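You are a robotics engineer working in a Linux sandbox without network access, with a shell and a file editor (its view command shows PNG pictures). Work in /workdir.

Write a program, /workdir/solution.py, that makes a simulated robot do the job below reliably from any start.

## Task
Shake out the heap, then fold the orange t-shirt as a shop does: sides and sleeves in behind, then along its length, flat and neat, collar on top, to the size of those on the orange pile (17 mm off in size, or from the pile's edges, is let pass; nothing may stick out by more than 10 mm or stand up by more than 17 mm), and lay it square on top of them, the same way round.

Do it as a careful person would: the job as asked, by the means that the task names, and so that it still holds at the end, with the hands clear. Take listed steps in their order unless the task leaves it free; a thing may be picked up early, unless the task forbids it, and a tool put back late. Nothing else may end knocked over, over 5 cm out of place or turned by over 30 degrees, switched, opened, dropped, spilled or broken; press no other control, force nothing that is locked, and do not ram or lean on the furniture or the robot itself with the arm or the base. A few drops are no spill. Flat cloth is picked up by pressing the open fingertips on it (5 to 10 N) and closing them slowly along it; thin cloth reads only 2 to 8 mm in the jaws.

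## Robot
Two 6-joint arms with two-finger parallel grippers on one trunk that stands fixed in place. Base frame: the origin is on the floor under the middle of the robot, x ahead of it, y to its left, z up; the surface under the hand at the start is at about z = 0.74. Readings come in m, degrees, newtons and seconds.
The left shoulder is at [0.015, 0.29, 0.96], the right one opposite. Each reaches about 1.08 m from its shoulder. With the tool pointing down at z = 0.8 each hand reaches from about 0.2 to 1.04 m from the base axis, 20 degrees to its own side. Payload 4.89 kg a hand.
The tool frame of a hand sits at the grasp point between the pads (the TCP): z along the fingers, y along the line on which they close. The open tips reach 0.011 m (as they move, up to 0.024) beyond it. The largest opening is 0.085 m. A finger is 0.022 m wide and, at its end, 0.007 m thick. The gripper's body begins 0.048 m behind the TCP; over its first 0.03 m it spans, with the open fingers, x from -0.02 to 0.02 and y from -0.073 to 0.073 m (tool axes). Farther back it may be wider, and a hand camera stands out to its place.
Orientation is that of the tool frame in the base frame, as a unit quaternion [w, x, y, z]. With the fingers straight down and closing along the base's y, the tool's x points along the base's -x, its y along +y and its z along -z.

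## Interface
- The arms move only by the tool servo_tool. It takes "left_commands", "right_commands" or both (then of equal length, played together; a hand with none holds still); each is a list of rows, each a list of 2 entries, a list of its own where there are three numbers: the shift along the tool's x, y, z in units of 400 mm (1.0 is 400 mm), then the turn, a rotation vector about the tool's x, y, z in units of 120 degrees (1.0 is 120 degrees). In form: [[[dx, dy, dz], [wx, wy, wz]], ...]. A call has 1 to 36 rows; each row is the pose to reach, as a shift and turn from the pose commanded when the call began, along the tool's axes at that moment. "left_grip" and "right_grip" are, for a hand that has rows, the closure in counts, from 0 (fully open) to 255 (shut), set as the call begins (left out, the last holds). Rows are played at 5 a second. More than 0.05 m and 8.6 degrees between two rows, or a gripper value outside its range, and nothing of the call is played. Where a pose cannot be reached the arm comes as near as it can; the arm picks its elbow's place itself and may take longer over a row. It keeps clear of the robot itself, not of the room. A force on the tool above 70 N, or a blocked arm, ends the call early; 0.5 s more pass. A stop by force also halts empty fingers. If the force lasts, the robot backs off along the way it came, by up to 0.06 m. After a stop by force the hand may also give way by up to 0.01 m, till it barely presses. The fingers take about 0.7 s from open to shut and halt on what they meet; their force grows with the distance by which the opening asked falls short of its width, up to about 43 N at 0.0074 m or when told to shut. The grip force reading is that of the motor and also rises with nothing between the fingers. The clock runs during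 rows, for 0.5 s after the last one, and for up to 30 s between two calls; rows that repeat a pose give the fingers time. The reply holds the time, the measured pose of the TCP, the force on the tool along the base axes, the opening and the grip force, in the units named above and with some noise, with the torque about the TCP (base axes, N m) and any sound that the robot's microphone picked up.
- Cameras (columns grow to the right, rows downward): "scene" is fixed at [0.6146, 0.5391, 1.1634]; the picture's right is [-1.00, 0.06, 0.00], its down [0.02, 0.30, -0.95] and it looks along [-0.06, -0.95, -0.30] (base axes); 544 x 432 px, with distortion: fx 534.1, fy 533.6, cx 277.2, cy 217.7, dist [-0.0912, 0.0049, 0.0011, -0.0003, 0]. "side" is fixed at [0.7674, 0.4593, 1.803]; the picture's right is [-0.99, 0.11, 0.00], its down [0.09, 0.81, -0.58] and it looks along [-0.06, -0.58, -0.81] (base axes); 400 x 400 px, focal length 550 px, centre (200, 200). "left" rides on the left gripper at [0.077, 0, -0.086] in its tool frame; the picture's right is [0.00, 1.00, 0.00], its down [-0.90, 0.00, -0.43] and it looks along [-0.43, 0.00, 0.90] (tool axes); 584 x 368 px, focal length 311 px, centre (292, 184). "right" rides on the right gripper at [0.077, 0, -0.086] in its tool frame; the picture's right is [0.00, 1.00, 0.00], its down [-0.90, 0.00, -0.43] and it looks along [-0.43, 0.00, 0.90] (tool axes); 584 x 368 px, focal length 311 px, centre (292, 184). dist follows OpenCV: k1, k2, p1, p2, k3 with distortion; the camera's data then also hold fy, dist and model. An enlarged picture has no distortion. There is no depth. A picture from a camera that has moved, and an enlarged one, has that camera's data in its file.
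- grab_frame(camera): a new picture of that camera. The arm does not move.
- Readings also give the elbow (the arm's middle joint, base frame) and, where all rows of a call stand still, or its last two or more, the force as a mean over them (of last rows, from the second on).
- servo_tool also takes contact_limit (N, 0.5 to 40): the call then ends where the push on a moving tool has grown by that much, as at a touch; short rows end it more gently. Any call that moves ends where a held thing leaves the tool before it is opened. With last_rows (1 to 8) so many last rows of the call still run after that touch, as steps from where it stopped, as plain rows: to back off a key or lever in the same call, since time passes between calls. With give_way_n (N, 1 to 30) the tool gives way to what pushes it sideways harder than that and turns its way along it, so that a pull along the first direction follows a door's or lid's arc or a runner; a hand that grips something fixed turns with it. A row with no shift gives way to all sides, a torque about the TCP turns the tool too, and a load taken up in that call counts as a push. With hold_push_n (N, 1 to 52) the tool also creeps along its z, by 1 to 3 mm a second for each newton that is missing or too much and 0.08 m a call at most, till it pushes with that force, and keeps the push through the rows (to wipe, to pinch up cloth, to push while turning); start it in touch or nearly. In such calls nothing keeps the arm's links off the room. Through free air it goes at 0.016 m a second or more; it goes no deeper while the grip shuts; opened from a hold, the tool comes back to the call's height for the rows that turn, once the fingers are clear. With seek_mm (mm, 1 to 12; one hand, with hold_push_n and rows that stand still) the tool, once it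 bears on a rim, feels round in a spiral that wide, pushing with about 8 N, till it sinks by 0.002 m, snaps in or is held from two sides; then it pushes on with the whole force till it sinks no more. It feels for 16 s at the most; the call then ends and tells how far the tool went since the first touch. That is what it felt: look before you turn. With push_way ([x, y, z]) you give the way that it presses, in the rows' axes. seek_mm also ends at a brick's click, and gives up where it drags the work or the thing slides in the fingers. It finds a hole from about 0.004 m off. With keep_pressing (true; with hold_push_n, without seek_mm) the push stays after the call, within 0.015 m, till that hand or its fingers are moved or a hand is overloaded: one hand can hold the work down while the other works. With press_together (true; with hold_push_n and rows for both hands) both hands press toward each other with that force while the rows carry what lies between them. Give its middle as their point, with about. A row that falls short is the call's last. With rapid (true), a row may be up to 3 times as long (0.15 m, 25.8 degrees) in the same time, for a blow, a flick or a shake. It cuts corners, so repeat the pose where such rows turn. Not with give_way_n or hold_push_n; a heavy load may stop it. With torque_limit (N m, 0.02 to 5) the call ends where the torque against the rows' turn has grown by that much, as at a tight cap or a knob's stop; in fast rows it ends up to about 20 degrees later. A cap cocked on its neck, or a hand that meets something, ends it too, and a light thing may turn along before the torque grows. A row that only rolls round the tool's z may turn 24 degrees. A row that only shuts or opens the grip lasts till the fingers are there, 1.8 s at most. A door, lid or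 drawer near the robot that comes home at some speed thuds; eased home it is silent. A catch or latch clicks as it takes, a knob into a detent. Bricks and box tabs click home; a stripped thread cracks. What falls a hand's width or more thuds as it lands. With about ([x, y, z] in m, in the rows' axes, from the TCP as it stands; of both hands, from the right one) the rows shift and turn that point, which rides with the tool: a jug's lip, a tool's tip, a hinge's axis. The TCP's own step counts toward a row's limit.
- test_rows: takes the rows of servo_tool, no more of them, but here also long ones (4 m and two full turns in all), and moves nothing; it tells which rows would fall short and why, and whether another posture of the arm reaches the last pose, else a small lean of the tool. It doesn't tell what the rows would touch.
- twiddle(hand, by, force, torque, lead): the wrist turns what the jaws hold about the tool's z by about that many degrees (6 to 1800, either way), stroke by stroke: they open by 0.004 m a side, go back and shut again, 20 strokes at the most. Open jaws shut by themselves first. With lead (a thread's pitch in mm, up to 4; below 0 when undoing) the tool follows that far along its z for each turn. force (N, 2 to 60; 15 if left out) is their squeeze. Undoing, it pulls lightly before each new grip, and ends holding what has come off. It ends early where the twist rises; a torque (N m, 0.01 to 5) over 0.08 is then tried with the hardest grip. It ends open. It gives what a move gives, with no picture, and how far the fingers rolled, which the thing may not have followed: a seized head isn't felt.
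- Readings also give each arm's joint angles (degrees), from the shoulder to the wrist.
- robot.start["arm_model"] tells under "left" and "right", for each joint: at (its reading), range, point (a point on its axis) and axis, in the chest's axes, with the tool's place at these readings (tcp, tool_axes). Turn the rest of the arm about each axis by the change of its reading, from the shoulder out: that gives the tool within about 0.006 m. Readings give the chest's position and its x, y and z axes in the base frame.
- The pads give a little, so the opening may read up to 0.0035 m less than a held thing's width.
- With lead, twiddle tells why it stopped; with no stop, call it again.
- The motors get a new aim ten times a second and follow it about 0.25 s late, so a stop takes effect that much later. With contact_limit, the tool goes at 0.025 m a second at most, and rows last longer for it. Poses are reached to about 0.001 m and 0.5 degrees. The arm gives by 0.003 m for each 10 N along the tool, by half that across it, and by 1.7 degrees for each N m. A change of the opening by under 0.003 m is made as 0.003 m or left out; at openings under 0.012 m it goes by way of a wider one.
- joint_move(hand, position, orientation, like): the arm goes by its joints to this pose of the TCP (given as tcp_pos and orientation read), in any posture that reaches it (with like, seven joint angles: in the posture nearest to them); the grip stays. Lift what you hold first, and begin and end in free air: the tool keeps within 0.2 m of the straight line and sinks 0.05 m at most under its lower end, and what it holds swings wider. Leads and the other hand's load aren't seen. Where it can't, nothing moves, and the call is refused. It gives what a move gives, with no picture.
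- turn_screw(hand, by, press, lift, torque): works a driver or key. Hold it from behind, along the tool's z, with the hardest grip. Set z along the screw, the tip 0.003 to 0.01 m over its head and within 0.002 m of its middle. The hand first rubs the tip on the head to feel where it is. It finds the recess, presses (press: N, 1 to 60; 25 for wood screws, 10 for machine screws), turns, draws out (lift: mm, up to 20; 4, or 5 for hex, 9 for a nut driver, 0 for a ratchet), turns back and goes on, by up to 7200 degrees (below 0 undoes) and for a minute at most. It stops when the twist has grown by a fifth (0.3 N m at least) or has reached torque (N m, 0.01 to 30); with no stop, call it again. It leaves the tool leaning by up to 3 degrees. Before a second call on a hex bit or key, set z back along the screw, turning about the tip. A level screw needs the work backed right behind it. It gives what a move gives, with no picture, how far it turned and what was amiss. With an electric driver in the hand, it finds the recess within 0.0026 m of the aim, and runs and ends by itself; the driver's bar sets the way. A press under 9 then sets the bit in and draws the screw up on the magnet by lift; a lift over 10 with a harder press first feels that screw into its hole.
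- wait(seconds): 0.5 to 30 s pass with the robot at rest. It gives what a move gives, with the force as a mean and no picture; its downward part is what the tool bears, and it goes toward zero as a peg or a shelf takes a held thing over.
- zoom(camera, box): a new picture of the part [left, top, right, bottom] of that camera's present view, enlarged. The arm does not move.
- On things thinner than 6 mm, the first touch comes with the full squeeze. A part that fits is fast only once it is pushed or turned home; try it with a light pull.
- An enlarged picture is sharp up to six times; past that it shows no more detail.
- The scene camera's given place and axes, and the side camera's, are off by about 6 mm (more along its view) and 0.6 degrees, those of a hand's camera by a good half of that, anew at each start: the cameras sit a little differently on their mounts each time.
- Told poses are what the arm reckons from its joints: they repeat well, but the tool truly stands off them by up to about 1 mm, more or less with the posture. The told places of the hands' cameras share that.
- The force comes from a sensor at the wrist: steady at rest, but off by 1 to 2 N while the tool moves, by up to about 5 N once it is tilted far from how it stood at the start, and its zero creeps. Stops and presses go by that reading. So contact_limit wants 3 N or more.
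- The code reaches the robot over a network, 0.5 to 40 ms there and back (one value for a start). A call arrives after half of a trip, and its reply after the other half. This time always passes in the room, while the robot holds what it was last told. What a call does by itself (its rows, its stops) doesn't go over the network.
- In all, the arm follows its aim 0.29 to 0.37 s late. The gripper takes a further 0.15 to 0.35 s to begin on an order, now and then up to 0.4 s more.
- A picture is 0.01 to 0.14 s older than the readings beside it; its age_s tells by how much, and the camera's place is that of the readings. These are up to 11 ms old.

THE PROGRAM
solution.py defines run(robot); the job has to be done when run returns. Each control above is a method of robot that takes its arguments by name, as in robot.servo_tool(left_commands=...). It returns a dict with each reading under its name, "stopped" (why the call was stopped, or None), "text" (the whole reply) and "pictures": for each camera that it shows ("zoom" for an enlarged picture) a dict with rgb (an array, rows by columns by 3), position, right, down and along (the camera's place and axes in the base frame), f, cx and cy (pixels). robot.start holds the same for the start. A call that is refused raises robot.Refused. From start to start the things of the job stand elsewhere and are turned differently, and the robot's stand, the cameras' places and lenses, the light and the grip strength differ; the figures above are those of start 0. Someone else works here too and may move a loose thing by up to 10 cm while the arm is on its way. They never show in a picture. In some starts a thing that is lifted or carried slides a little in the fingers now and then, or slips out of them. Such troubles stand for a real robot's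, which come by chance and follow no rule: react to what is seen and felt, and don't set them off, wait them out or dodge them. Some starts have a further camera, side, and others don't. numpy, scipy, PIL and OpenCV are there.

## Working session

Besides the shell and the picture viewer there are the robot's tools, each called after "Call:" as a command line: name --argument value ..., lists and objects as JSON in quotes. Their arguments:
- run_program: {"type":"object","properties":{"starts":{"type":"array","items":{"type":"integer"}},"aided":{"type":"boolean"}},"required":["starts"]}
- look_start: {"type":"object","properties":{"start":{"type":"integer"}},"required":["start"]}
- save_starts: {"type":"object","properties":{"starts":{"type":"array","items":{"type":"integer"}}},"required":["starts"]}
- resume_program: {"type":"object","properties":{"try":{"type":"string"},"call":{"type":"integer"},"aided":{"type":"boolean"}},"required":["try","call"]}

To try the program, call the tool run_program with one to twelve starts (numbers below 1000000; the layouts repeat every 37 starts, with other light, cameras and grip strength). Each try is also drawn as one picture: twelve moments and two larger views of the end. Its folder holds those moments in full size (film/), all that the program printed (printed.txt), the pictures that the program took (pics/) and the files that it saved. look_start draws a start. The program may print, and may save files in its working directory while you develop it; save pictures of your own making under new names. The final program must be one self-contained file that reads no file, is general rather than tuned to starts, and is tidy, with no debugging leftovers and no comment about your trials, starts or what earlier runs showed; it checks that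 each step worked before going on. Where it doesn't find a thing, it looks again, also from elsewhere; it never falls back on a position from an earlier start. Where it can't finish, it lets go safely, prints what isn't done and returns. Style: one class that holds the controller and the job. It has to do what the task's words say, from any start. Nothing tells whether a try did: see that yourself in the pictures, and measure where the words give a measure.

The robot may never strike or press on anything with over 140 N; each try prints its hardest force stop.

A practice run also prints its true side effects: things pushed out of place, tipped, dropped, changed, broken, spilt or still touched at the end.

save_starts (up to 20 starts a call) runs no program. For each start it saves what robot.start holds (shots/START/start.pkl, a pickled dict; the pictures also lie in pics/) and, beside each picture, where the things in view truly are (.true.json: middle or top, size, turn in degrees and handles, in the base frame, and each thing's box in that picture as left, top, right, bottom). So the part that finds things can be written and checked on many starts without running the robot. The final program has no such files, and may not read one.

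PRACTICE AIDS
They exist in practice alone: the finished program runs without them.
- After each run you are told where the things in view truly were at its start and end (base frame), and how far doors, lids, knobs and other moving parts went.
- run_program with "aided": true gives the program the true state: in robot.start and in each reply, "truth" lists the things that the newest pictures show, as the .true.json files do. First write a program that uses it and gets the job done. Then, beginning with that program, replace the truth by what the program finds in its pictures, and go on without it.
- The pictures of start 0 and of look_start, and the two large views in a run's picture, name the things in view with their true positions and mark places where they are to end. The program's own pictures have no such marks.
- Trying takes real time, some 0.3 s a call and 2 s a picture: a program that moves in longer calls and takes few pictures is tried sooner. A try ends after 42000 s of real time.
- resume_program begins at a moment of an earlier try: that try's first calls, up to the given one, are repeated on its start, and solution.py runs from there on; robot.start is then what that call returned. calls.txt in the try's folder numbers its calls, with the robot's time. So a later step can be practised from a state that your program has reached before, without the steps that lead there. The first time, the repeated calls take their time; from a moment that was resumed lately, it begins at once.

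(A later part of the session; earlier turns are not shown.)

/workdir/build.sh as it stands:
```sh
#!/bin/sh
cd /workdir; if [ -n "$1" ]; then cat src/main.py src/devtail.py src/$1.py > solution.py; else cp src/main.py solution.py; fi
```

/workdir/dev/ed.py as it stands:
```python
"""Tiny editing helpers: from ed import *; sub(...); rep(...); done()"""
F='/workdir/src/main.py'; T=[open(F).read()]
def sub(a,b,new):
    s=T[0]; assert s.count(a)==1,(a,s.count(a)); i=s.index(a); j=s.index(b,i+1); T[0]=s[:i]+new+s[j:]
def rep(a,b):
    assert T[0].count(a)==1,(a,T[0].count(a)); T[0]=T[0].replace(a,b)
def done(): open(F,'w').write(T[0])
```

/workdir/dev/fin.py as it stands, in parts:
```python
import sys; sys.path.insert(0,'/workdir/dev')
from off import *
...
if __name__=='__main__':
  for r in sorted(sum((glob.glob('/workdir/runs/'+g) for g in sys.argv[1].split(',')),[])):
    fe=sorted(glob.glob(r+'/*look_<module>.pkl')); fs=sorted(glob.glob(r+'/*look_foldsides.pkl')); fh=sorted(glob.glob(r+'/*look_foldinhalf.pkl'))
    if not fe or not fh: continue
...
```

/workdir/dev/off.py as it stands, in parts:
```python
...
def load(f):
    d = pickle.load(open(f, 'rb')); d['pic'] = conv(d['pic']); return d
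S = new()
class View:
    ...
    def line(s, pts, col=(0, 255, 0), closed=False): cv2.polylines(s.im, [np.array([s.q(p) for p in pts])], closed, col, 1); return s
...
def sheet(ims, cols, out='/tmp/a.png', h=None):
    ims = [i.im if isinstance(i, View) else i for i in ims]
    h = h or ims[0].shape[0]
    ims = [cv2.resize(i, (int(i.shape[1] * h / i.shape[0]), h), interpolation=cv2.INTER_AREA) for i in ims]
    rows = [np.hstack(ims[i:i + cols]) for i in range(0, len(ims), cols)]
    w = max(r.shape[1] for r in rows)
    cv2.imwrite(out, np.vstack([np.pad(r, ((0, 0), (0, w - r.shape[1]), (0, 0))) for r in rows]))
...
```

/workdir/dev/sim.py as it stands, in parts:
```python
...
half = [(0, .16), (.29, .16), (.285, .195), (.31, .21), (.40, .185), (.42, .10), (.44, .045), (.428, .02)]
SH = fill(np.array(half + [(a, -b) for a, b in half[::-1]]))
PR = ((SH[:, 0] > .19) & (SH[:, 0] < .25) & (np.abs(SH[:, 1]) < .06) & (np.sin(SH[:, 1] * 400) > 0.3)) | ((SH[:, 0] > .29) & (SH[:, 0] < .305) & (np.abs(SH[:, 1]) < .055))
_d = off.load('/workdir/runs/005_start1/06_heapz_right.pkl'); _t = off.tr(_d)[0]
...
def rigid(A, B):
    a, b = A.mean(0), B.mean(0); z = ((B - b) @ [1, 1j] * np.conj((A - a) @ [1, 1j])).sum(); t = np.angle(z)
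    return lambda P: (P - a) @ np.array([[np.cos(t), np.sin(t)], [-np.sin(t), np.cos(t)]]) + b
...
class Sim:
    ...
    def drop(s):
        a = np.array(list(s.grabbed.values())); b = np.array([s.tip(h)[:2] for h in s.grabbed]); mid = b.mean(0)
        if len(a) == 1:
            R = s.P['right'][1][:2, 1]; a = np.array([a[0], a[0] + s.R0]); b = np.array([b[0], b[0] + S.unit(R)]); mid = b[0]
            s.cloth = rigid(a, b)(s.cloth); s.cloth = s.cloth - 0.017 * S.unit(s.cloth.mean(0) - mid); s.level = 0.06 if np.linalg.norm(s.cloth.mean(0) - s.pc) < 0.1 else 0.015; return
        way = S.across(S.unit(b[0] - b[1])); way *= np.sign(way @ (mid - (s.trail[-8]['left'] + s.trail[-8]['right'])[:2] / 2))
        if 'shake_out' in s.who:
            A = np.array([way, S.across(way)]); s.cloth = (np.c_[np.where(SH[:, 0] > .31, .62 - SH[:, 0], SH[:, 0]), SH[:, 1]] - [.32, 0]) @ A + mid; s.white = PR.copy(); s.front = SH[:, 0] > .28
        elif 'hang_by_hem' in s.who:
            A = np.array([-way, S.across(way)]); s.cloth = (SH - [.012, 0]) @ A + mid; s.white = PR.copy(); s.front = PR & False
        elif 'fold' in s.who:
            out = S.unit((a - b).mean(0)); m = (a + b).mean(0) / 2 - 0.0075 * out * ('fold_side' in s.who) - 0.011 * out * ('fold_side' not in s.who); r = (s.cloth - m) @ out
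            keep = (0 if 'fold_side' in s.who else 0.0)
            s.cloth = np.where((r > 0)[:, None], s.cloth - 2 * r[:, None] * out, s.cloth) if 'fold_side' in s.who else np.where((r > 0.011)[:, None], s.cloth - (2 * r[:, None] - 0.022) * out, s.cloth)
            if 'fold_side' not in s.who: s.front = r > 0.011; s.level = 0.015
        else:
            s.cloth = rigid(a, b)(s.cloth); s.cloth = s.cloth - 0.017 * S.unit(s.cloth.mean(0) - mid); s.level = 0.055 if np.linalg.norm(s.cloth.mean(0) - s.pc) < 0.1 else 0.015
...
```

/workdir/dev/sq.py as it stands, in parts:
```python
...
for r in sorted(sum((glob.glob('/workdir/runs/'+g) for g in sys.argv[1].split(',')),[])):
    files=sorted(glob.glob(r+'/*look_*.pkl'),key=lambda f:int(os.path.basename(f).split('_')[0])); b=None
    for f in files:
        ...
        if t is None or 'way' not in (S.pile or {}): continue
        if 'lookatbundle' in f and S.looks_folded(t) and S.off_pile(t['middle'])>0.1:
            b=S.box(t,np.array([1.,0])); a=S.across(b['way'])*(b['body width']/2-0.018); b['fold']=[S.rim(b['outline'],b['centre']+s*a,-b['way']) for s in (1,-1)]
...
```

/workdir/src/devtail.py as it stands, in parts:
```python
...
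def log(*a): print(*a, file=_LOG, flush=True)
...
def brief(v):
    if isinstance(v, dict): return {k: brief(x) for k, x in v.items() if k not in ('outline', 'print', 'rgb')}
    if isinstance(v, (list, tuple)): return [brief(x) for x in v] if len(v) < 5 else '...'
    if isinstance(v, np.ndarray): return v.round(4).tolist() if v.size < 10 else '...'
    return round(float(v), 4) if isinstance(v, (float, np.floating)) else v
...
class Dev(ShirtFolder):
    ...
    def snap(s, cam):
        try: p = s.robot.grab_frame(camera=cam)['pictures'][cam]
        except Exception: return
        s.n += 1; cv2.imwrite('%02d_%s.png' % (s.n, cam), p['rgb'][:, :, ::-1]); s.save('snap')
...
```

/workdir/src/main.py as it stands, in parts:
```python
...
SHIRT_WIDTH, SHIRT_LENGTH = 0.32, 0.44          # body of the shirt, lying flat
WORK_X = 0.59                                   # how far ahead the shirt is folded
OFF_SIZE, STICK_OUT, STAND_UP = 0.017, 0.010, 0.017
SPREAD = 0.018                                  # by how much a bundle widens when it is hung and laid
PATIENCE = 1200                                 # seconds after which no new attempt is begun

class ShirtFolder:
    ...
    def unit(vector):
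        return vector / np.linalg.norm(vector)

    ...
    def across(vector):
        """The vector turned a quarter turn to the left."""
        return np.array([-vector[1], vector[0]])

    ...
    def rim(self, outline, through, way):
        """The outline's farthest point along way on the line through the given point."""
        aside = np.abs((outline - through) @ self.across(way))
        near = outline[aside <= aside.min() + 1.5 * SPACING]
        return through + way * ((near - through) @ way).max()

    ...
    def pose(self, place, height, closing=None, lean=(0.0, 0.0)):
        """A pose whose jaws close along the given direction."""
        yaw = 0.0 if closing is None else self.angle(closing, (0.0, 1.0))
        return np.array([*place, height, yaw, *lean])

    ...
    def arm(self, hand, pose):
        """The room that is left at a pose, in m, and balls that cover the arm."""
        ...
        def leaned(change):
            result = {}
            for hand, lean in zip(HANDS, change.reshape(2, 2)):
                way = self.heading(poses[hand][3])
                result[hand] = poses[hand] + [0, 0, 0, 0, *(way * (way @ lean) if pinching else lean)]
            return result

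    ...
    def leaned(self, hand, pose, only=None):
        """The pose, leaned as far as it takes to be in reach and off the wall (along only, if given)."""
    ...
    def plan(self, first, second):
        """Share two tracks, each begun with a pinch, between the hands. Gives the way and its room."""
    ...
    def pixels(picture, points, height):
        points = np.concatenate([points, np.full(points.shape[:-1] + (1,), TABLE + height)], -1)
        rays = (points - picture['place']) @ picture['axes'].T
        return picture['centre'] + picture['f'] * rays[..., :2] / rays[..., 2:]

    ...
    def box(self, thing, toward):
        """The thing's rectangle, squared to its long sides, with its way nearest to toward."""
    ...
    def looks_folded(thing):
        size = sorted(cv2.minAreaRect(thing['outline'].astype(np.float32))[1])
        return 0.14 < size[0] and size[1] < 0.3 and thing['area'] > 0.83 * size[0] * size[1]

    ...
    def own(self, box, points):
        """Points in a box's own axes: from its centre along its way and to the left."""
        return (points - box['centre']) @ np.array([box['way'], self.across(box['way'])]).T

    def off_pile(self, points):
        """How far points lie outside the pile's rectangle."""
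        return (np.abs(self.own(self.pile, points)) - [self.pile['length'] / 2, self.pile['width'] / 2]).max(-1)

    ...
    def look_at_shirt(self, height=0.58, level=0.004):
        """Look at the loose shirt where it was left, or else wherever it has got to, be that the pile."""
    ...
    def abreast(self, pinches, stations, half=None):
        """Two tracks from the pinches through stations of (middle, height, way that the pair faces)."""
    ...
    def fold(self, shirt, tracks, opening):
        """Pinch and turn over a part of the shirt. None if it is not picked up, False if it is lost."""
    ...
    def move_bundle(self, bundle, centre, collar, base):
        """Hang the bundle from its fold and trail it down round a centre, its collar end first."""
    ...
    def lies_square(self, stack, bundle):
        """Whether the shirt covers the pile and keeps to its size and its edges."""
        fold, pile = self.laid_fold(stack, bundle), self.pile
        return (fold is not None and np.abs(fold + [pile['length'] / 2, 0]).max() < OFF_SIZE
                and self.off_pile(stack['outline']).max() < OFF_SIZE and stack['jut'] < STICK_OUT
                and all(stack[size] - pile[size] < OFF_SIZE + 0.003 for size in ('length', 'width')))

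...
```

View /tmp/a.png

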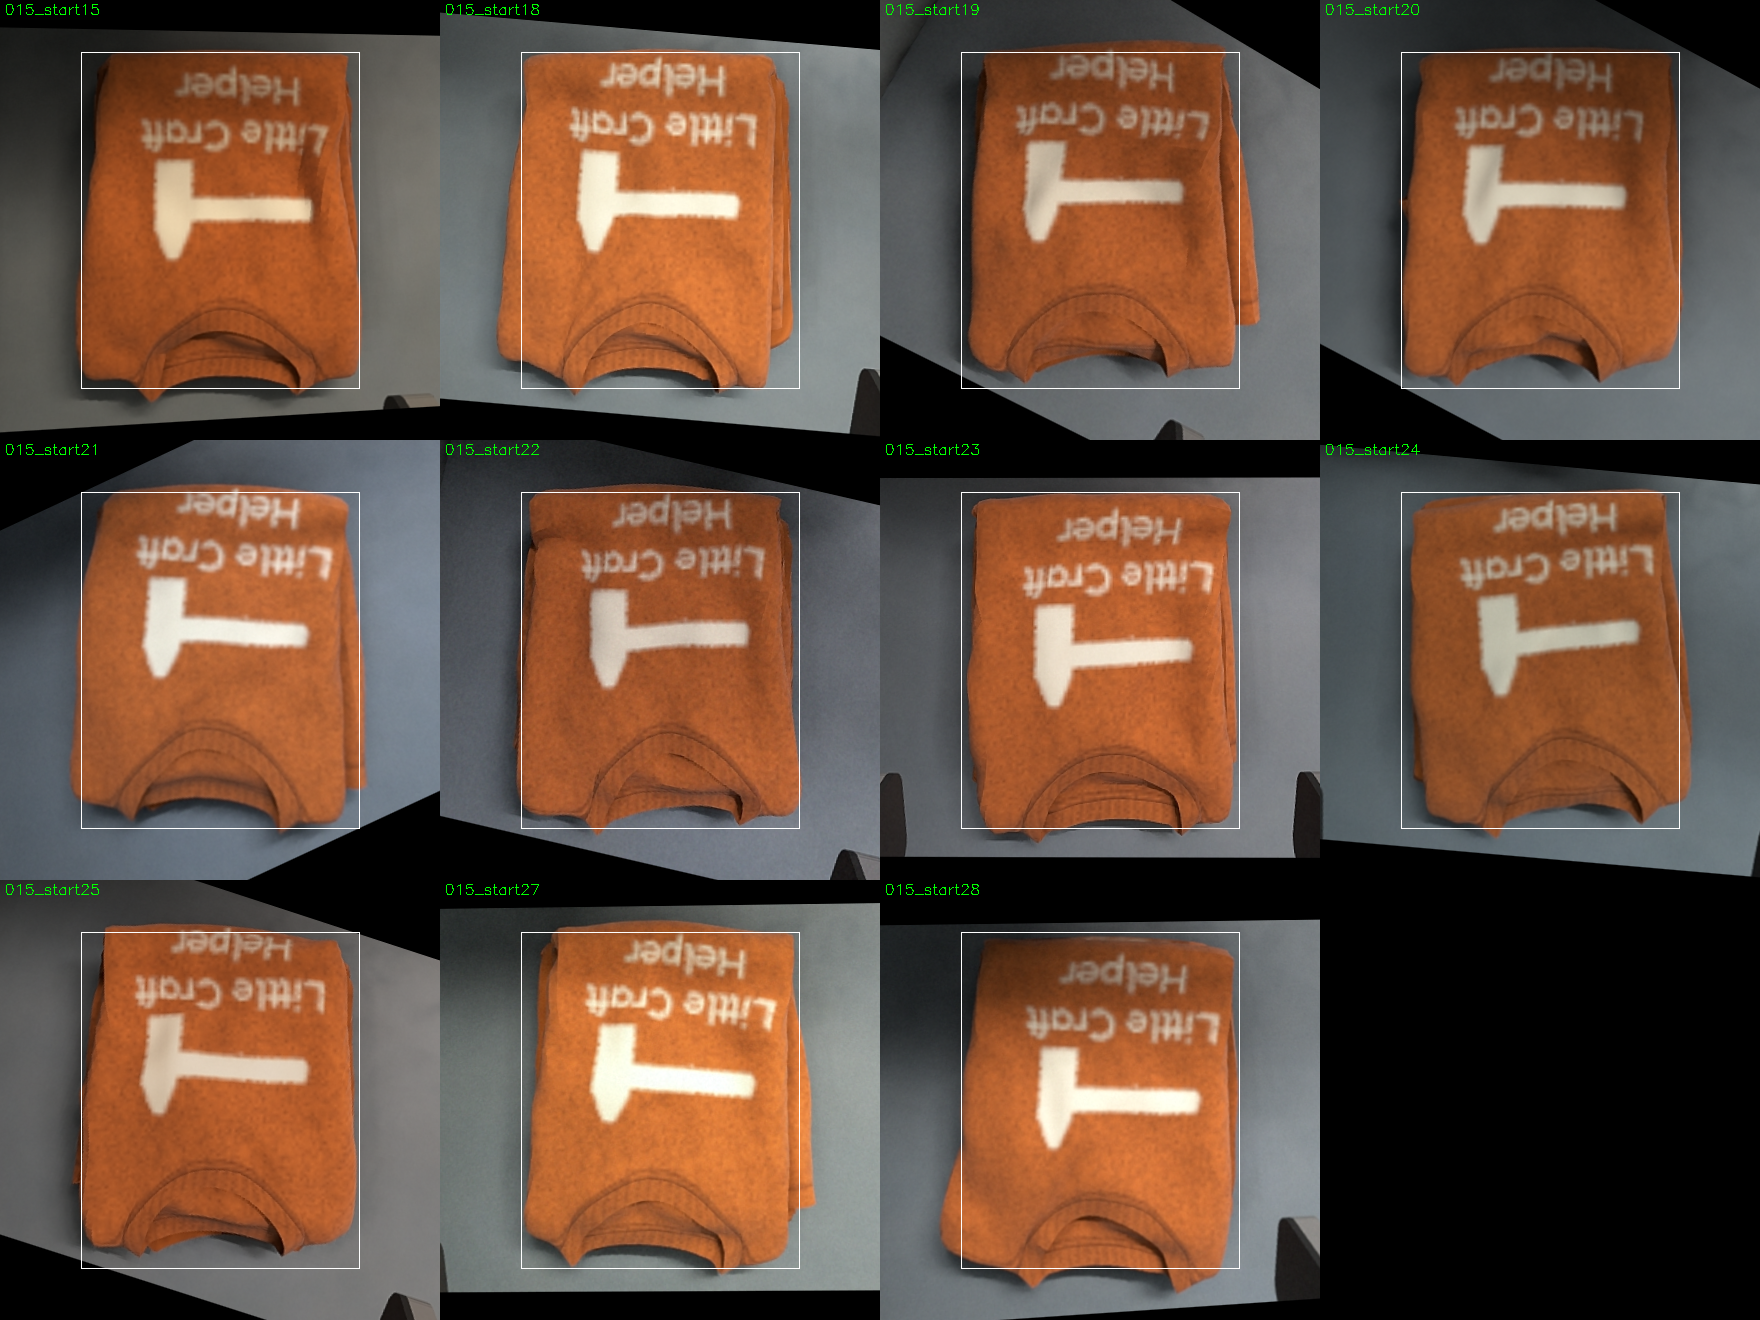

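```bash
cd /workdir; cat > dev/sb.py <<'EOF'
import sys; sys.path.insert(0,'/workdir/dev')
from off import *
from fin import prof
import os
ims=[]
for r in sorted(sum((glob.glob('/workdir/runs/'+g) for g in sys.argv[1].split(',')),[])):
    fs=sorted(glob.glob(r+'/*look_*.pkl'),key=lambda f:int(os.path.basename(f).split('_')[0]))
    for i,f in enumerate(fs):
        if 'lookatbundle' not in f or 'foldsides' not in fs[i-1]: continue
        d0=load(fs[i-1]); d=load(f); b=S.box(d0['thing'],np.array([1.,0])); w=b['way']; A=np.array([w,S.across(w)]); k=0.001
        col=[]
        for q,(x0,x1) in ((d0,(-0.24,0.24)),(d,(-0.04,0.26))):
            W=np.stack(np.meshgrid(np.arange(x0,x1,k),np.arange(-0.115,0.115,k),indexing='ij'),-1)@A+b['centre']
            im=cv2.remap(np.ascontiguousarray(q['pic']['rgb'][:,:,::-1]),(S.pixels(q['pic'],W,0.01 if q is d0 else 0.015)-0.5).astype(np.float32),None,cv2.INTER_LINEAR)
            for s in (-83,83): cv2.line(im,(115+s,0),(115+s,999),(255,255,255),1)
            col.append(im)
        im=np.vstack(col); cv2.putText(im,os.path.basename(r)[9:]+' '+os.path.basename(f)[:2],(4,14),0,0.5,(0,255,0)); ims.append(im)
sheet(ims,8)
EOF
python3 dev/sb.py '015_*'
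```

```text
(no output)
```

View /tmp/a.png

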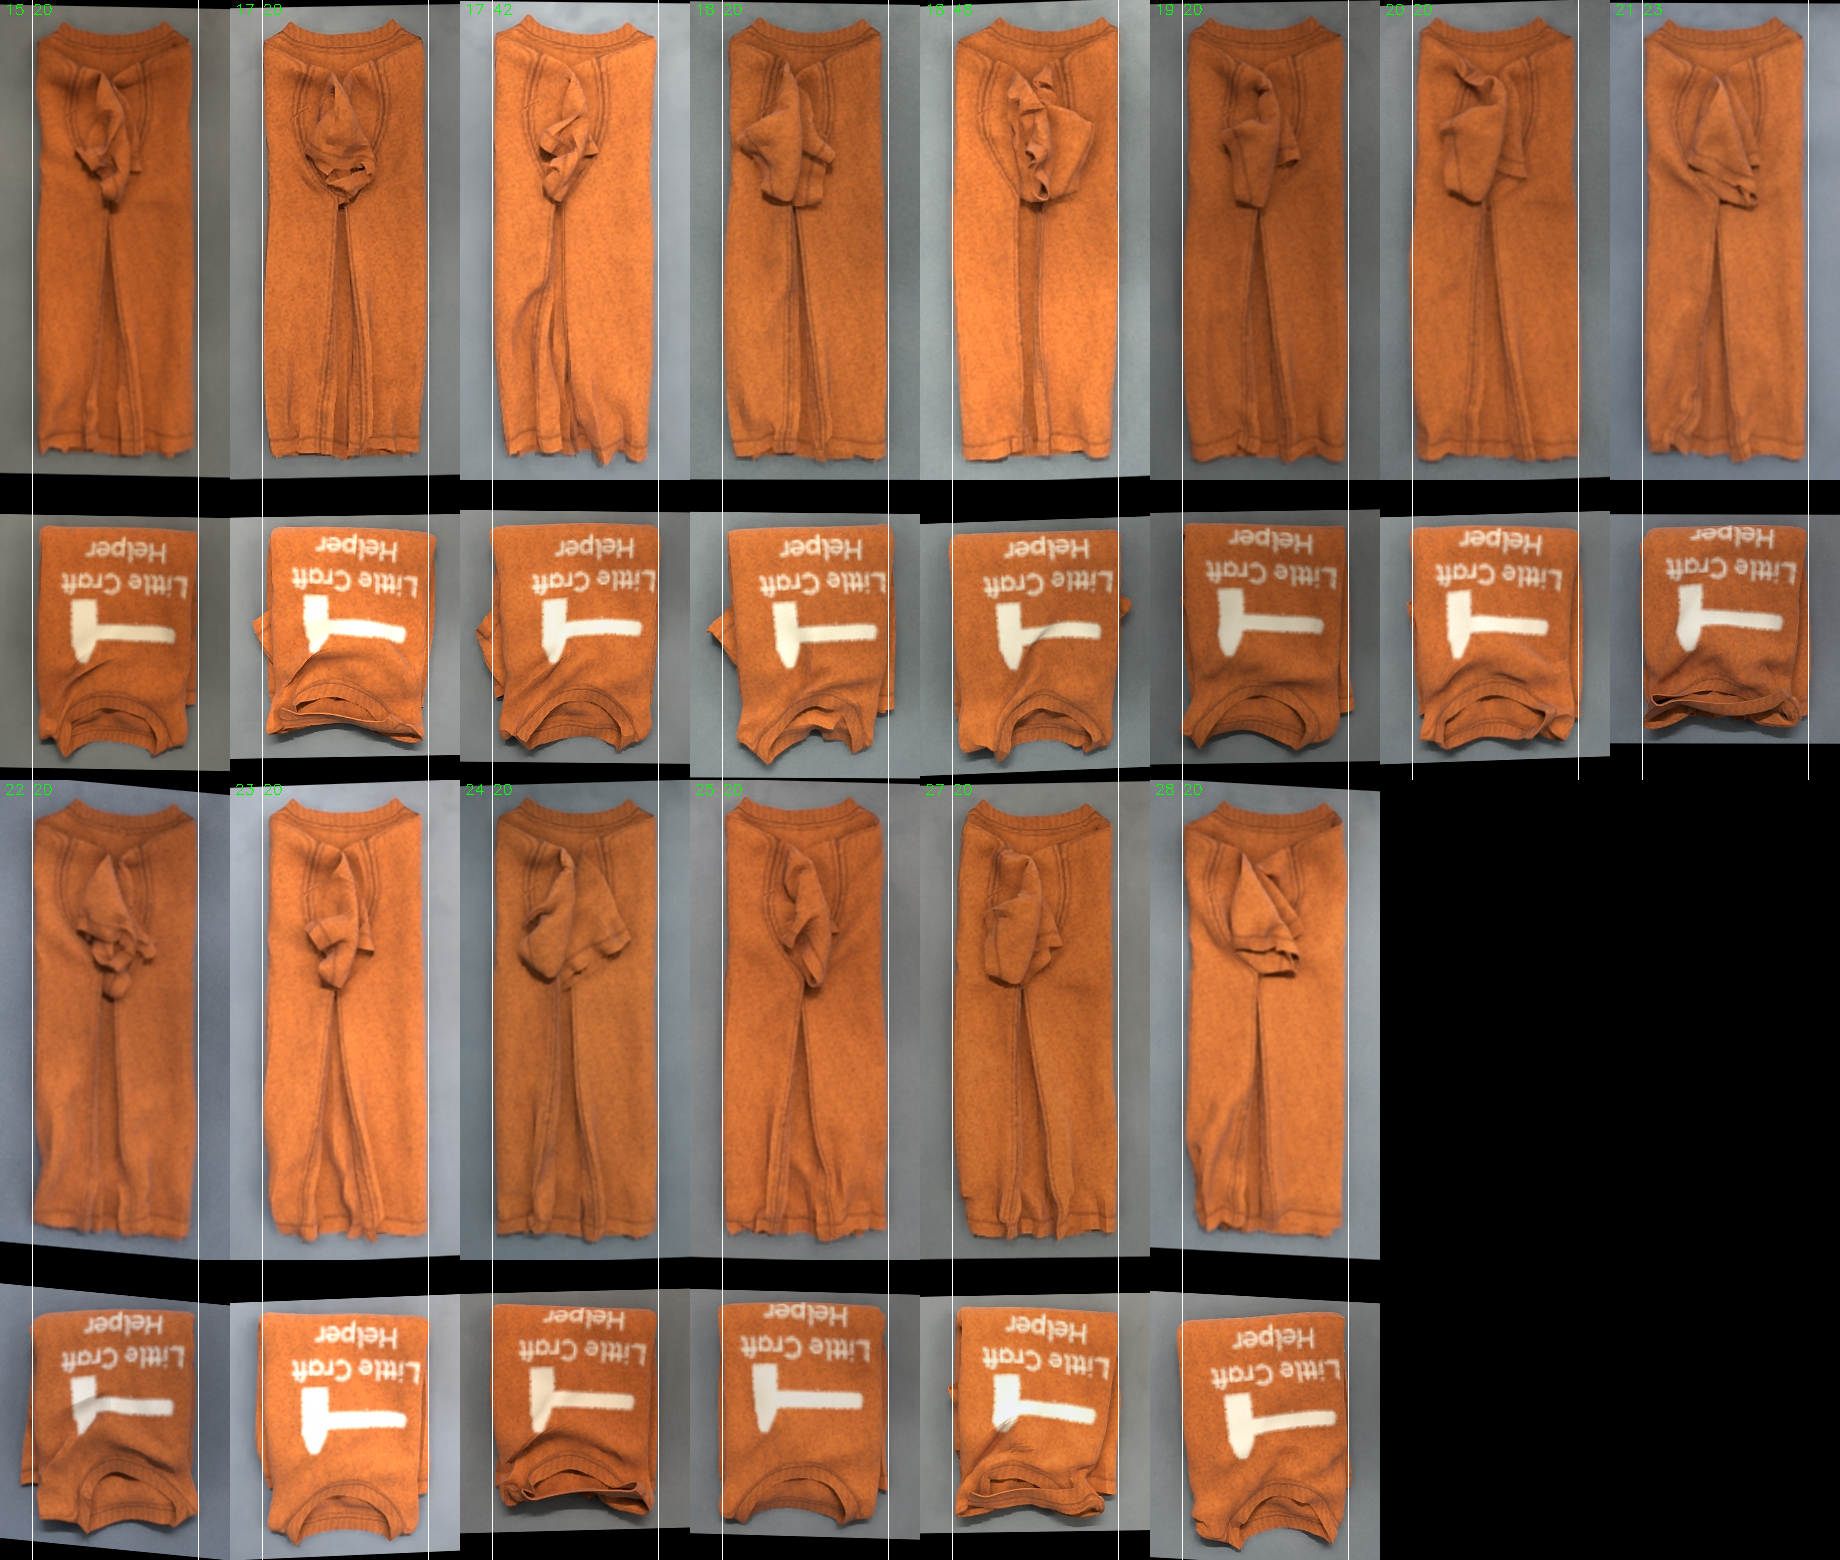

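```bash
cd /workdir; cp src/main.py src/main_015.py; cat > dev/emb.py <<'EOF'
import sys; sys.path.insert(0,'/workdir/dev')
from off import *
import os
for r in sorted(sum((glob.glob('/workdir/runs/'+g) for g in sys.argv[1].split(',')),[])):
    fs=sorted(glob.glob(r+'/*look_putonpile.pkl'),key=lambda f:int(os.path.basename(f).split('_')[0]))
    if not fs: continue
    d=load(fs[-1]); P=d['pile']; t=d['thing']
    print(os.path.basename(r),'pile',(S.own(P,P['emblem'])*1e3).round(),'%.0f'%(P['emblem area']*1e6),'stack',(S.own(P,t['emblem'])*1e3).round(),'%.0f'%(t['emblem area']*1e6),'to collar %.0f'%((S.own(P,t['outline'])[:,0].max()-S.own(P,t['emblem'])[0])*1e3),'top %.3f'%P['top'])
EOF
python3 dev/emb.py '015_*'; grep -n "def fold_in_half" -A 125 src/main.py | sed -n 1,135p
```

```text
015_start15 pile [-26. -13.] 3152 stack [-8. -7.] 2866 to collar 128 top 0.034
015_start18 pile [-27. -14.] 3287 stack [-13. -17.] 2960 to collar 127 top 0.034
015_start19 pile [-27. -13.] 3202 stack [-21. -12.] 2786 to collar 126 top 0.037
015_start20 pile [-27. -13.] 3184 stack [-18. -12.] 2837 to collar 126 top 0.035
015_start21 pile [-27. -14.] 3306 stack [-21. -14.] 3093 to collar 134 top 0.040
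015_start22 pile [-27. -14.] 3228 stack [-16. -10.] 2893 to collar 131 top 0.039
015_start23 pile [-26. -14.] 3339 stack [-5. -8.] 3005 to collar 124 top 0.028
015_start24 pile [-27. -13.] 3252 stack [-13.  -4.] 2935 to collar 130 top 0.040
015_start25 pile [-27. -13.] 3261 stack [-24. -12.] 2999 to collar 125 top 0.033
015_start27 pile [-26. -14.] 3346 stack [-15.  -9.] 3050 to collar 130 top 0.039
015_start28 pile [-26. -12.] 3133 stack [-3. -4.] 3016 to collar 128 top 0.030
916:    def fold_in_half(self, strip):
917-        """Turn the collar half over onto the hem half. False if it went wrong."""
918-        for bite in (0.018, 0.022, 0.026):
919-            up, tracks = strip['way'], []
920-            crease = strip['centre'] + up * (strip['length'] / 2 - self.pile['length'] - 0.009)
921-            for side in (1, -1):
922-                line = crease + side * self.across(up) * (strip['body width'] / 2 - 0.016)
923-                radius = (self.rim(strip['outline'], line, up) - line) @ up - bite - 0.011
924-                tracks.append([self.pose(line + up * (0.011 + radius * np.cos(turn)),
925-                                         0.003 + 0.004 * turn + 0.75 * radius * np.sin(turn), up, -3 * turn * up)
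926-                               for turn in np.linspace(0, np.pi, 19)])
927-            folded = self.fold(strip, tracks, 0.046)
928-            if folded is not None:
929-                self.shirt_place = crease - up * self.pile['length'] / 2
930-                return folded
931-            strip = self.box(self.look_at_shirt(), up)
932-        return False
933-
934-    def look_at_bundle(self):
935-        """The folded shirt on the table; None unless it lies print up and has about the pile's size."""
936-        shirt = self.look_at_shirt(0.42, 0.015)
937-        if not (self.looks_folded(shirt) and shirt['print area'] > 1e-3 and self.off_pile(shirt['middle']) > 0.1):
938-            return None
939-        bundle = self.box(shirt, np.array([1.0, 0.0]))
940-        aside = self.across(bundle['way']) * (bundle['body width'] / 2 - 0.018)
941-        bundle.update(base=0.0, fold=[self.rim(bundle['outline'], bundle['centre'] + side * aside, -bundle['way'])
942-                                      for side in (1, -1)])
943-        if (-0.02 < bundle['length'] - self.pile['length'] < 0.024
944-                and -0.035 < bundle['width'] - self.pile['width'] < 0.012
945-                and bundle['jut'] < STICK_OUT + 0.002 and self.own(bundle, bundle['print'].mean(0))[0] < 0):
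946-            return bundle
947-
948-    # ------------------------------------------------------------------ onto the pile
949-
950-    def bundle_way(self, bundle, centre, collar, base):
951-        """The hands' way with the bundle's fold; the right hand's alone where the left cannot follow."""
952-        way, clear = bundle['way'], self.pile['top'] + 0.26
953-        middle, end = np.mean(bundle['fold'], 0) + 0.008 * way, centre - collar * (self.pile['length'] / 2 - 0.025)
954-        stations = [(middle, bundle['base'] + 0.008, way), (middle + 0.05 * way, bundle['base'] + 0.1, way),
955-                    (middle + 0.1 * way, clear, way), (end + 0.222 * collar, clear, collar)]
956-        stations += [(end + along * collar, base + height, collar)
957-                     for along, height in ((0.13, 0.145), (0.03, 0.05), (0.0, 0.034))]
958-        pinches = [self.pose(place + 0.008 * way, bundle['base'] + 0.008, way, tilt * self.across(way))
959-                   for place, tilt in zip(bundle['fold'], (24, 14))]
960-        poses, room = self.plan(*self.abreast(pinches, stations[1:]))
961-        if room < 0:
962-            poses = [{'right': self.leaned('right', self.pose(*station))} for station in stations]
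963-            if min(min(self.arm('right', pose['right'])[0].values()) for pose in poses) < 0:
964-                raise RuntimeError('the pile is out of reach')
965-        return poses
966-
967-    def move_bundle(self, bundle, centre, collar, base):
968-        """Hang the bundle from its fold and trail it down round a centre, its collar end first."""
969-        poses = self.bundle_way(bundle, centre, collar, base)
970-        if not self.pinch(poses[0], 0.05, bundle):
971-            return False
972-        if not (self.carry(*poses[1:4], speed=0.035, rest=3) and self.carry(*poses[4:], speed=0.025, rest=1)):
973-            self.put_down()
974-            return False
975-        self.move(self.here(poses[0], up=-0.02), contact_limit=3)
976-        self.let_go(poses[0])
977-        return True
978-
979-    def laid_fold(self, stack, bundle):
980-        """Where the middle of the fold lies in the pile's axes, going by the emblem; None if that is hidden."""
981-        if 0.7 < stack['emblem area'] / bundle['emblem area'] < 1.45:
982-            return (self.own(self.pile, stack['emblem']) - self.own(bundle, bundle['emblem'])
983-                    + self.own(bundle, np.mean(bundle['fold'], 0)))
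984-
985-    def lies_square(self, stack, bundle):
986-        """Whether the shirt covers the pile and keeps to its size and its edges."""
987-        fold, pile = self.laid_fold(stack, bundle), self.pile
988-        return (fold is not None and np.abs(fold + [pile['length'] / 2, 0]).max() < OFF_SIZE
989-                and self.off_pile(stack['outline']).max() < OFF_SIZE and stack['jut'] < STICK_OUT
990-                and all(stack[size] - pile[size] < OFF_SIZE + 0.003 for size in ('length', 'width')))
991-
992-    def pat_flat(self):
993-        """Press down what stands up from the shirt on the pile. False if something still does."""
994-        pile = self.pile
995-        for pats in (4, 2, 0):
996-            points, surface = self.heights('right', pile['centre'], pile['top'] + 0.02, 0.12)
997-            own, rise = self.own(pile, points), median_filter(surface, 11) - pile['top']
998-            inner = (np.abs(own) < [0.098, 0.06]).all(-1)
999-            own, rise = own[inner], rise[inner]
1000-            usual, highest = np.percentile(rise, (50, 99))
1001-            if highest < 0.037:
1002-                break
1003-            for _ in range(pats):
1004-                along, aside = spot = np.clip(own[rise.argmax()], [-0.08, -0.04], [0.07, 0.04])
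1005-                self.pat(pile['centre'] + along * pile['way'] + aside * self.across(pile['way']), highest)
1006-                rise = np.where(np.linalg.norm(own - spot, axis=1) < 0.045, 0.0, rise)
1007-        return 0.008 < usual and highest < min(usual + STAND_UP, 0.048)
1008-
1009-    def pat(self, place, rise):
1010-        """Press the shut fingers lightly on a place of the laid shirt."""
1011-        over = self.leaned('right', self.pose(place, self.pile['top'] + rise + 0.02))
1012-        self.travel({'right': over}, 0.0)
1013-        self.move({'right': over - [0, 0, rise + 0.015, 0, 0, 0]}, speed=0.005, contact_limit=3)
1014-        self.move({'right': over}, speed=0.02)
1015-
1016-    def take_back(self, stack, bundle):
1017-        """Lift the shirt off the pile by its fold, if that can be told, and lay it on the free place."""
1018-        fold, way = self.laid_fold(stack, bundle), self.pile['way']
1019-        self.shirt_place = self.work + [0.08, 0.0]
1020-        if fold is not None:
1021-            half = bundle['body width'] / 2 - 0.018
1022-            ends = [self.pile['centre'] + fold[0] * way + (fold[1] + side * half) * self.across(way) for side in (1, -1)]
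1023-            self.move_bundle({**stack, 'way': way, 'fold': ends, 'base': self.pile['top'] + 0.008},
1024-                             self.shirt_place, np.array([1.0, 0.0]), 0.0)
1025-
1026-    def put_on_pile(self, bundle):
1027-        """Lay the bundle square and flat on the pile. One that does not come to lie so is taken off again."""
1028-        self.measure_pile()
1029-        if not self.move_bundle(bundle, self.pile['centre'], self.pile['way'], self.pile['top']):
1030-            return False
1031-        stack = self.look_at_stack()
1032-        if self.lies_square(stack, bundle):
1033-            flat, stack = self.pat_flat(), self.look_at_stack()
1034-            if flat and self.lies_square(stack, bundle):
1035-                return True
1036-        if self.state['time_s'] > PATIENCE / 2:
1037-            raise RuntimeError('the shirt lies on the pile, but not square and flat')
1038-        self.take_back(stack, bundle)
1039-        return False
1040-
1041-    # ------------------------------------------------------------------ the job
```

```bash
cd /workdir; PYTHONPATH=dev python3 - <<'EOF'
from ed import *
sub("    def fold_in_half(self, strip):", "    def move_bundle(self", '''    def waist(self, strip, along):
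        """The strip's middle and its width at a distance up from its centre."""
        near = strip['outline'][np.abs(self.own(strip, strip['outline'])[:, 0] - along) < 0.015]
        left, right = (near[self.own(strip, near)[:, 1] * side > 0].mean(0) for side in (1, -1))
        return (left + right) / 2, np.linalg.norm(left - right)

    def fold_in_half(self, strip):
        """Turn the hem half over onto the collar half. False if it went wrong."""
        for bite in (0.018, 0.022, 0.026):
            (hem, width), (chest, _) = (self.waist(strip, side * (strip['length'] / 2 - 0.05)) for side in (-1, 1))
            down, tracks = self.unit(hem - chest), []
            crease = chest + down * (self.pile['length'] - 0.05 + DRAG)
            for side in (1, -1):
                line = crease + side * self.across(down) * (width / 2 - 0.016)
                radius = (self.rim(strip['outline'], line, down) - line) @ down - bite
                tracks.append([self.pose(line + down * radius * np.cos(turn),
                                         0.003 + 0.004 * turn + 0.75 * radius * np.sin(turn), down, -3 * turn * down)
                               for turn in np.linspace(0, np.pi, 19)])
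            folded = self.fold(strip, tracks, 0.046)
            if folded is not None:
                self.shirt_place = crease - down * self.pile['length'] / 2
                return folded
            strip = self.box(self.look_at_shirt(), -down)
        return False

    def look_at_bundle(self):
        """The folded shirt on the table; None unless it lies on its front and has about the pile's size."""
        shirt = self.look_at_shirt(0.42, 0.015)
        if not (self.looks_folded(shirt) and shirt['print area'] < 2e-3 and self.off_pile(shirt['middle']) > 0.1):
            return None
        bundle = self.box(shirt, np.array([-1.0, 0.0]))
        aside = self.across(bundle['way']) * (bundle['body width'] / 2 - 0.018)
        bundle.update(base=0.0, fold=[self.rim(bundle['outline'], bundle['centre'] + side * aside, -bundle['way'])
                                      for side in (1, -1)])
        if (-0.02 < bundle['length'] - self.pile['length'] < 0.024
                and -0.035 < bundle['width'] - self.pile['width'] < 0.012 and bundle['jut'] < STICK_OUT + 0.002):
            return bundle

    # ------------------------------------------------------------------ onto the pile

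    def bundle_way(self, bundle, centre, collar, base):
        """The hands' way with the bundle's fold; the right hand's alone where the left cannot follow."""
        way, clear = bundle['way'], self.pile['top'] + 0.26
        before, after = np.sign(way[0]) * way, -np.sign(way[0]) * collar
        middle, end = np.mean(bundle['fold'], 0) + 0.008 * way, centre - collar * (self.pile['length'] / 2 - 0.025)
        stations = [(middle + along * way, height, before) for along, height in (
            (0.0, bundle['base'] + 0.008), (0.05, bundle['base'] + 0.1), (0.1, clear))]
        stations += [(end + along * collar, height, after) for along, height in (
            (0.222, clear), (0.13, base + 0.145), (0.03, base + 0.05), (0.0, base + 0.034))]
        pinches = [self.pose(place + 0.008 * way, bundle['base'] + 0.008, before, tilt * self.across(before))
                   for place, tilt in zip(sorted(bundle['fold'], key=lambda place: -place[1]), (24, 14))]
        poses, room = self.plan(*self.abreast(pinches, stations[1:]))
        if room < 0:
            poses = [{'right': self.leaned('right', self.pose(*station))} for station in stations]
            if min(min(self.arm('right', pose['right'])[0].values()) for pose in poses) < 0:
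                raise RuntimeError('the pile is out of reach')
        return poses

''')
rep('"""Hang the bundle from its fold and trail it down round a centre, its collar end first."""','"""Hang the bundle from its fold and trail it down round a centre, the other side up."""')
sub("        if 0.7 < stack['emblem area']", "    def lies_square(", '''        if 0.65 < stack['emblem area'] / self.pile['emblem area'] < 1.3:
            (along, aside), (_, usual) = (self.own(self.pile, thing['emblem']) for thing in (stack, self.pile))
            return np.array([along + EMBLEM_DROP - bundle['length'], aside - usual])

''')
rep("self.shirt_place = self.work + [0.08, 0.0]","self.shirt_place = self.work - [0.08, 0.0]")
rep("self.shirt_place, np.array([1.0, 0.0]), 0.0)","self.shirt_place, np.array([-1.0, 0.0]), 0.0)")
rep("WORK_X = 0.59 ","EMBLEM_DROP = 0.128                             # from the collar's points down to the emblem\nWORK_X = 0.59 ")
rep("PATIENCE = 1200 ","DRAG = 0.028                                    # by how much pinching the hem and turning it draws the strip along\nPATIENCE = 1200 ")
done()
s=open('dev/sim.py').read()
s=s.replace("m = (a + b).mean(0) / 2 - 0.0075 * out * ('fold_side' in s.who) - 0.011 * out * ('fold_side' not in s.who); r = (s.cloth - m) @ out","s.cloth = s.cloth + 0.024 * out * ('fold_side' not in s.who); m = (a + b).mean(0) / 2 - 0.0075 * out * ('fold_side' in s.who) - 0.011 * out * ('fold_side' not in s.who); r = (s.cloth - m) @ out")
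s=s.replace("s.cloth = rigid(a, b)(s.cloth); s.cloth = s.cloth - 0.017","s.cloth = rigid(a, b)(s.cloth); s.cloth = s.cloth - 2 * np.outer((s.cloth - mid) @ way, way); s.front = ~s.front; s.cloth = s.cloth - 0.017",2)
s=s.replace("R = s.P['right'][1][:2, 1]; a =","R = s.P['right'][1][:2, 1]; way = S.unit(R); a =")
s=s.replace("((SH[:, 0] > .29) & (SH[:, 0] < .305) & (np.abs(SH[:, 1]) < .055))","((SH[:, 0] > .298) & (SH[:, 0] < .326) & (np.abs(SH[:, 1]) < .05))").replace("(SH[:, 0] > .19) & (SH[:, 0] < .25)","(SH[:, 0] > .21) & (SH[:, 0] < .26)")
open('dev/sim.py','w').write(s)
EOF
OMP_NUM_THREADS=1 timeout 500 python3 dev/sim.py 0 3 8 13 14 17 18 19 24 26 30 32 | sed 's/calls=.*cpu=[0-9]*//; s/cal {.*}//' | cut -c1-220
```

```text
L0 ok t=188  ext [-0.111 -0.085] [0.119 0.085]  lay hands 2 room 31 leans [[24, 24, 24, 24, 24, 24, 24], [13, 13, 13, 13, 13, 17, 17]]
L3 ok t=180  ext [-0.111 -0.083] [0.119 0.084]  lay hands 2 room 61 leans [[24, 24, 24, 24, 24, 24, 24], [14, 14, 14, 14, 14, 14, 14]]
L8 ok t=187  ext [-0.112 -0.086] [0.118 0.084]  lay hands 1  leans [[0, 0, 0, 0, 0, 0, 0]]
L13 ok t=185  ext [-0.112 -0.083] [0.119 0.086]  lay hands 2 room 34 leans [[24, 24, 24, 61, 34, 24, 24], [14, 14, 14, 19, 15, 14, 14]]
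   tight 141 put_on_pile>move_bundle [0.004 0.126 0.061 0.055] [ 0.8  -0.35  1.05] [ 0.79 -0.49  1.06]
L14 ok t=192  ext [-0.112 -0.089] [0.121 0.085]  lay hands 2 room 19 leans [[24, 24, 24, 37, 25, 24, 24], [14, 14, 14, 35, 28, 23, 19]]
L17 ok t=185  ext [-0.113 -0.086] [0.12  0.086]  lay hands 2 room 47 leans [[24, 24, 24, 28, 24, 24, 24], [14, 14, 14, 14, 14, 14, 14]]
L18 ok t=181  ext [-0.112 -0.085] [0.12  0.085]  lay hands 2 room 61 leans [[24, 24, 24, 24, 24, 24, 24], [14, 14, 14, 14, 14, 14, 14]]
L19 ok t=191  ext [-0.112 -0.084] [0.117 0.084]  lay hands 2 room 19 leans [[26, 26, 26, 27, 27, 30, 35], [10, 11, 11, 11, 11, 18, 22]]
L24 ok t=182  ext [-0.112 -0.087] [0.121 0.086]  lay hands 2 room 60 leans [[23, 23, 23, 23, 23, 23, 23], [13, 13, 13, 13, 13, 13, 13]]
L26 ok t=187  ext [-0.112 -0.087] [0.121 0.089]  lay hands 2 room 20 leans [[25, 25, 25, 31, 27, 33, 33], [12, 12, 12, 14, 12, 6, 7]]
L30 ok t=191  ext [-0.113 -0.088] [0.119 0.084]  lay hands 2 room 19 leans [[25, 25, 25, 27, 26, 35, 36], [11, 11, 11, 11, 11, 20, 25]]
L32 ok t=195  ext [-0.111 -0.085] [0.119 0.083]  lay hands 2 room 20 leans [[24, 24, 24, 49, 31, 31, 31], [14, 14, 14, 29, 29, 30, 31]]
```

```bash
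cd /workdir; cat > src/x5.py <<'EOF'
PATIENCE = 380
class X(Dev):
    opened = 0
    def open_out(s):
        s.opened += 1
        if s.opened > 1: raise RuntimeError('DEV: second pass')
        return super().open_out()
    def carry(s, *w, **k):
        if k.get('speed') == 0.025: s.snap('scene')
        return super().carry(*w, **k)
def run(robot):
    s = X(robot); s.run(); log('pile', brief(s.pile), brief(s.camera_turn)); s.snap('scene')
EOF
./build.sh x5
```

```text
(no output)
```

Call:
run_program --starts '[33,34,35,36,54,55]' --aided true

```text
start 33: the program ran to its end; ended at 248 s after 175 calls; force stops 0; side effects: none; picture: runs/016_start33/film.png
truly, at the start (base frame, m): orange t-shirt middle [0.822, -0.205, 0.772], its own corners (two of the hem, then the upper outer ends) [[0.745, -0.185, 0.741], [0.816, -0.199, 0.741], [0.839, -0.314, 0.741], [0.793, -0.115, 0.741]], the middle of its top edge [0.895, -0.252, 0.745], 20% lying open; folded orange t-shirt middle [0.467, -0.426, 0.771], turned -103.0 degrees; folded orange t-shirt middle [0.477, -0.427, 0.75], turned -106.0 degrees
truly, at the end (base frame, m): orange t-shirt middle [0.466, -0.42, 0.794], its own corners (two of the hem, then the upper outer ends) [[0.559, -0.356, 0.783], [0.515, -0.505, 0.786], [0.468, -0.456, 0.797], [0.528, -0.392, 0.791]], the middle of its top edge [0.579, -0.459, 0.781], 28% lying open; folded orange t-shirt middle [0.467, -0.426, 0.771], turned -103.0 degrees; folded orange t-shirt middle [0.477, -0.427, 0.75], turned -106.0 degrees

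start 34: the program ran to its end; ended at 242 s after 175 calls; force stops 0; side effects: none; picture: runs/016_start34/film.png
truly, at the start (base frame, m): orange t-shirt middle [0.807, -0.336, 0.772], its own corners (two of the hem, then the upper outer ends) [[0.73, -0.356, 0.741], [0.8, -0.334, 0.741], [0.875, -0.423, 0.741], [0.738, -0.271, 0.741]], the middle of its top edge [0.894, -0.342, 0.745], 20% lying open; folded orange t-shirt middle [0.411, -0.511, 0.771], turned -79.0 degrees; folded orange t-shirt middle [0.422, -0.499, 0.75], turned -82.0 degrees
truly, at the end (base frame, m): orange t-shirt middle [0.389, -0.516, 0.795], its own corners (two of the hem, then the upper outer ends) [[0.459, -0.476, 0.784], [0.471, -0.54, 0.788], [0.423, -0.541, 0.798], [0.406, -0.466, 0.791]], the middle of its top edge [0.514, -0.497, 0.783], 25% lying open; folded orange t-shirt middle [0.411, -0.511, 0.771], turned -79.0 degrees; folded orange t-shirt middle [0.422, -0.499, 0.75], turned -82.0 degrees; lens parts board middle [0.6, 0.595, 0.751], turned -90.0 degrees
Not done: the shirt lies on the pile, but not square and flat.

start 35: the program ran to its end; ended at 240 s after 177 calls; force stops 0; side effects: none; picture: runs/016_start35/film.png
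truly, at the start (base frame, m): orange t-shirt middle [0.768, -0.136, 0.772], its own corners (two of the hem, then the upper outer ends) [[0.694, -0.166, 0.741], [0.76, -0.135, 0.741], [0.846, -0.214, 0.741], [0.691, -0.081, 0.741]], the middle of its top edge [0.855, -0.131, 0.745], 21% lying open; folded orange t-shirt middle [0.362, -0.295, 0.771], turned -96.0 degrees; folded orange t-shirt middle [0.372, -0.298, 0.75], turned -99.0 degrees
truly, at the end (base frame, m): orange t-shirt middle [0.352, -0.294, 0.795], its own corners (two of the hem, then the upper outer ends) [[0.419, -0.265, 0.795], [0.412, -0.377, 0.79], [0.363, -0.327, 0.787], [0.381, -0.279, 0.802]], the middle of its top edge [0.477, -0.313, 0.778], 27% lying open; folded orange t-shirt middle [0.362, -0.295, 0.771], turned -96.0 degrees; folded orange t-shirt middle [0.372, -0.298, 0.75], turned -99.0 degrees

start 36: the program ran to its end; ended at 225 s after 150 calls; force stops 0; side effects: none; picture: runs/016_start36/film.png
truly, at the start (base frame, m): orange t-shirt middle [0.825, -0.27, 0.772], its own corners (two of the hem, then the upper outer ends) [[0.748, -0.252, 0.741], [0.82, -0.265, 0.741], [0.846, -0.378, 0.741], [0.794, -0.181, 0.741]], the middle of its top edge [0.9, -0.315, 0.745], 20% lying open; folded orange t-shirt middle [0.535, -0.467, 0.771], turned -77.0 degrees; folded orange t-shirt middle [0.546, -0.454, 0.75], turned -79.0 degrees
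truly, at the end (base frame, m): orange t-shirt middle [0.549, 0.028, 0.762], its own corners (two of the hem, then the upper outer ends) [[0.474, 0.066, 0.75], [0.476, -0.03, 0.751], [0.481, -0.007, 0.774], [0.523, 0.026, 0.769]], the middle of its top edge [0.473, 0.018, 0.742], 20% lying open; folded orange t-shirt middle [0.535, -0.467, 0.771], turned -77.0 degrees; folded orange t-shirt middle [0.546, -0.454, 0.75], turned -79.0 degrees
Not done: DEV: second pass.

start 54: the program ran to its end; ended at 253 s after 175 calls; force stops 0; side effects: none; picture: runs/016_start54/film.png
truly, at the start (base frame, m): orange t-shirt middle [0.822, -0.318, 0.772], its own corners (two of the hem, then the upper outer ends) [[0.744, -0.333, 0.741], [0.815, -0.315, 0.741], [0.884, -0.409, 0.741], [0.757, -0.249, 0.741]], the middle of its top edge [0.908, -0.329, 0.745], 20% lying open; folded orange t-shirt middle [0.475, -0.385, 0.771], turned -107.0 degrees; folded orange t-shirt middle [0.484, -0.383, 0.75], turned -109.0 degrees
truly, at the end (base frame, m): orange t-shirt middle [0.462, -0.381, 0.796], its own corners (two of the hem, then the upper outer ends) [[0.556, -0.369, 0.783], [0.52, -0.425, 0.787], [0.456, -0.407, 0.796], [0.485, -0.363, 0.798]], the middle of its top edge [0.574, -0.415, 0.783], 25% lying open; folded orange t-shirt middle [0.475, -0.385, 0.771], turned -107.0 degrees; folded orange t-shirt middle [0.484, -0.383, 0.75], turned -109.0 degrees

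start 55: the program ran to its end; ended at 240 s after 173 calls; force stops 0; side effects: none; picture: runs/016_start55/film.png
truly, at the start (base frame, m): orange t-shirt middle [0.734, -0.123, 0.772], its own corners (two of the hem, then the upper outer ends) [[0.657, -0.143, 0.741], [0.727, -0.121, 0.741], [0.802, -0.21, 0.741], [0.665, -0.059, 0.741]], the middle of its top edge [0.821, -0.128, 0.745], 21% lying open; folded orange t-shirt middle [0.41, -0.26, 0.771], turned -85.0 degrees; folded orange t-shirt middle [0.422, -0.253, 0.75], turned -88.0 degrees
truly, at the end (base frame, m): orange t-shirt middle [0.388, -0.262, 0.796], its own corners (two of the hem, then the upper outer ends) [[0.465, -0.22, 0.783], [0.454, -0.287, 0.786], [0.409, -0.291, 0.798], [0.423, -0.225, 0.8]], the middle of its top edge [0.514, -0.248, 0.783], 26% lying open; folded orange t-shirt middle [0.41, -0.26, 0.771], turned -85.0 degrees; folded orange t-shirt middle [0.422, -0.253, 0.75], turned -88.0 degrees
```

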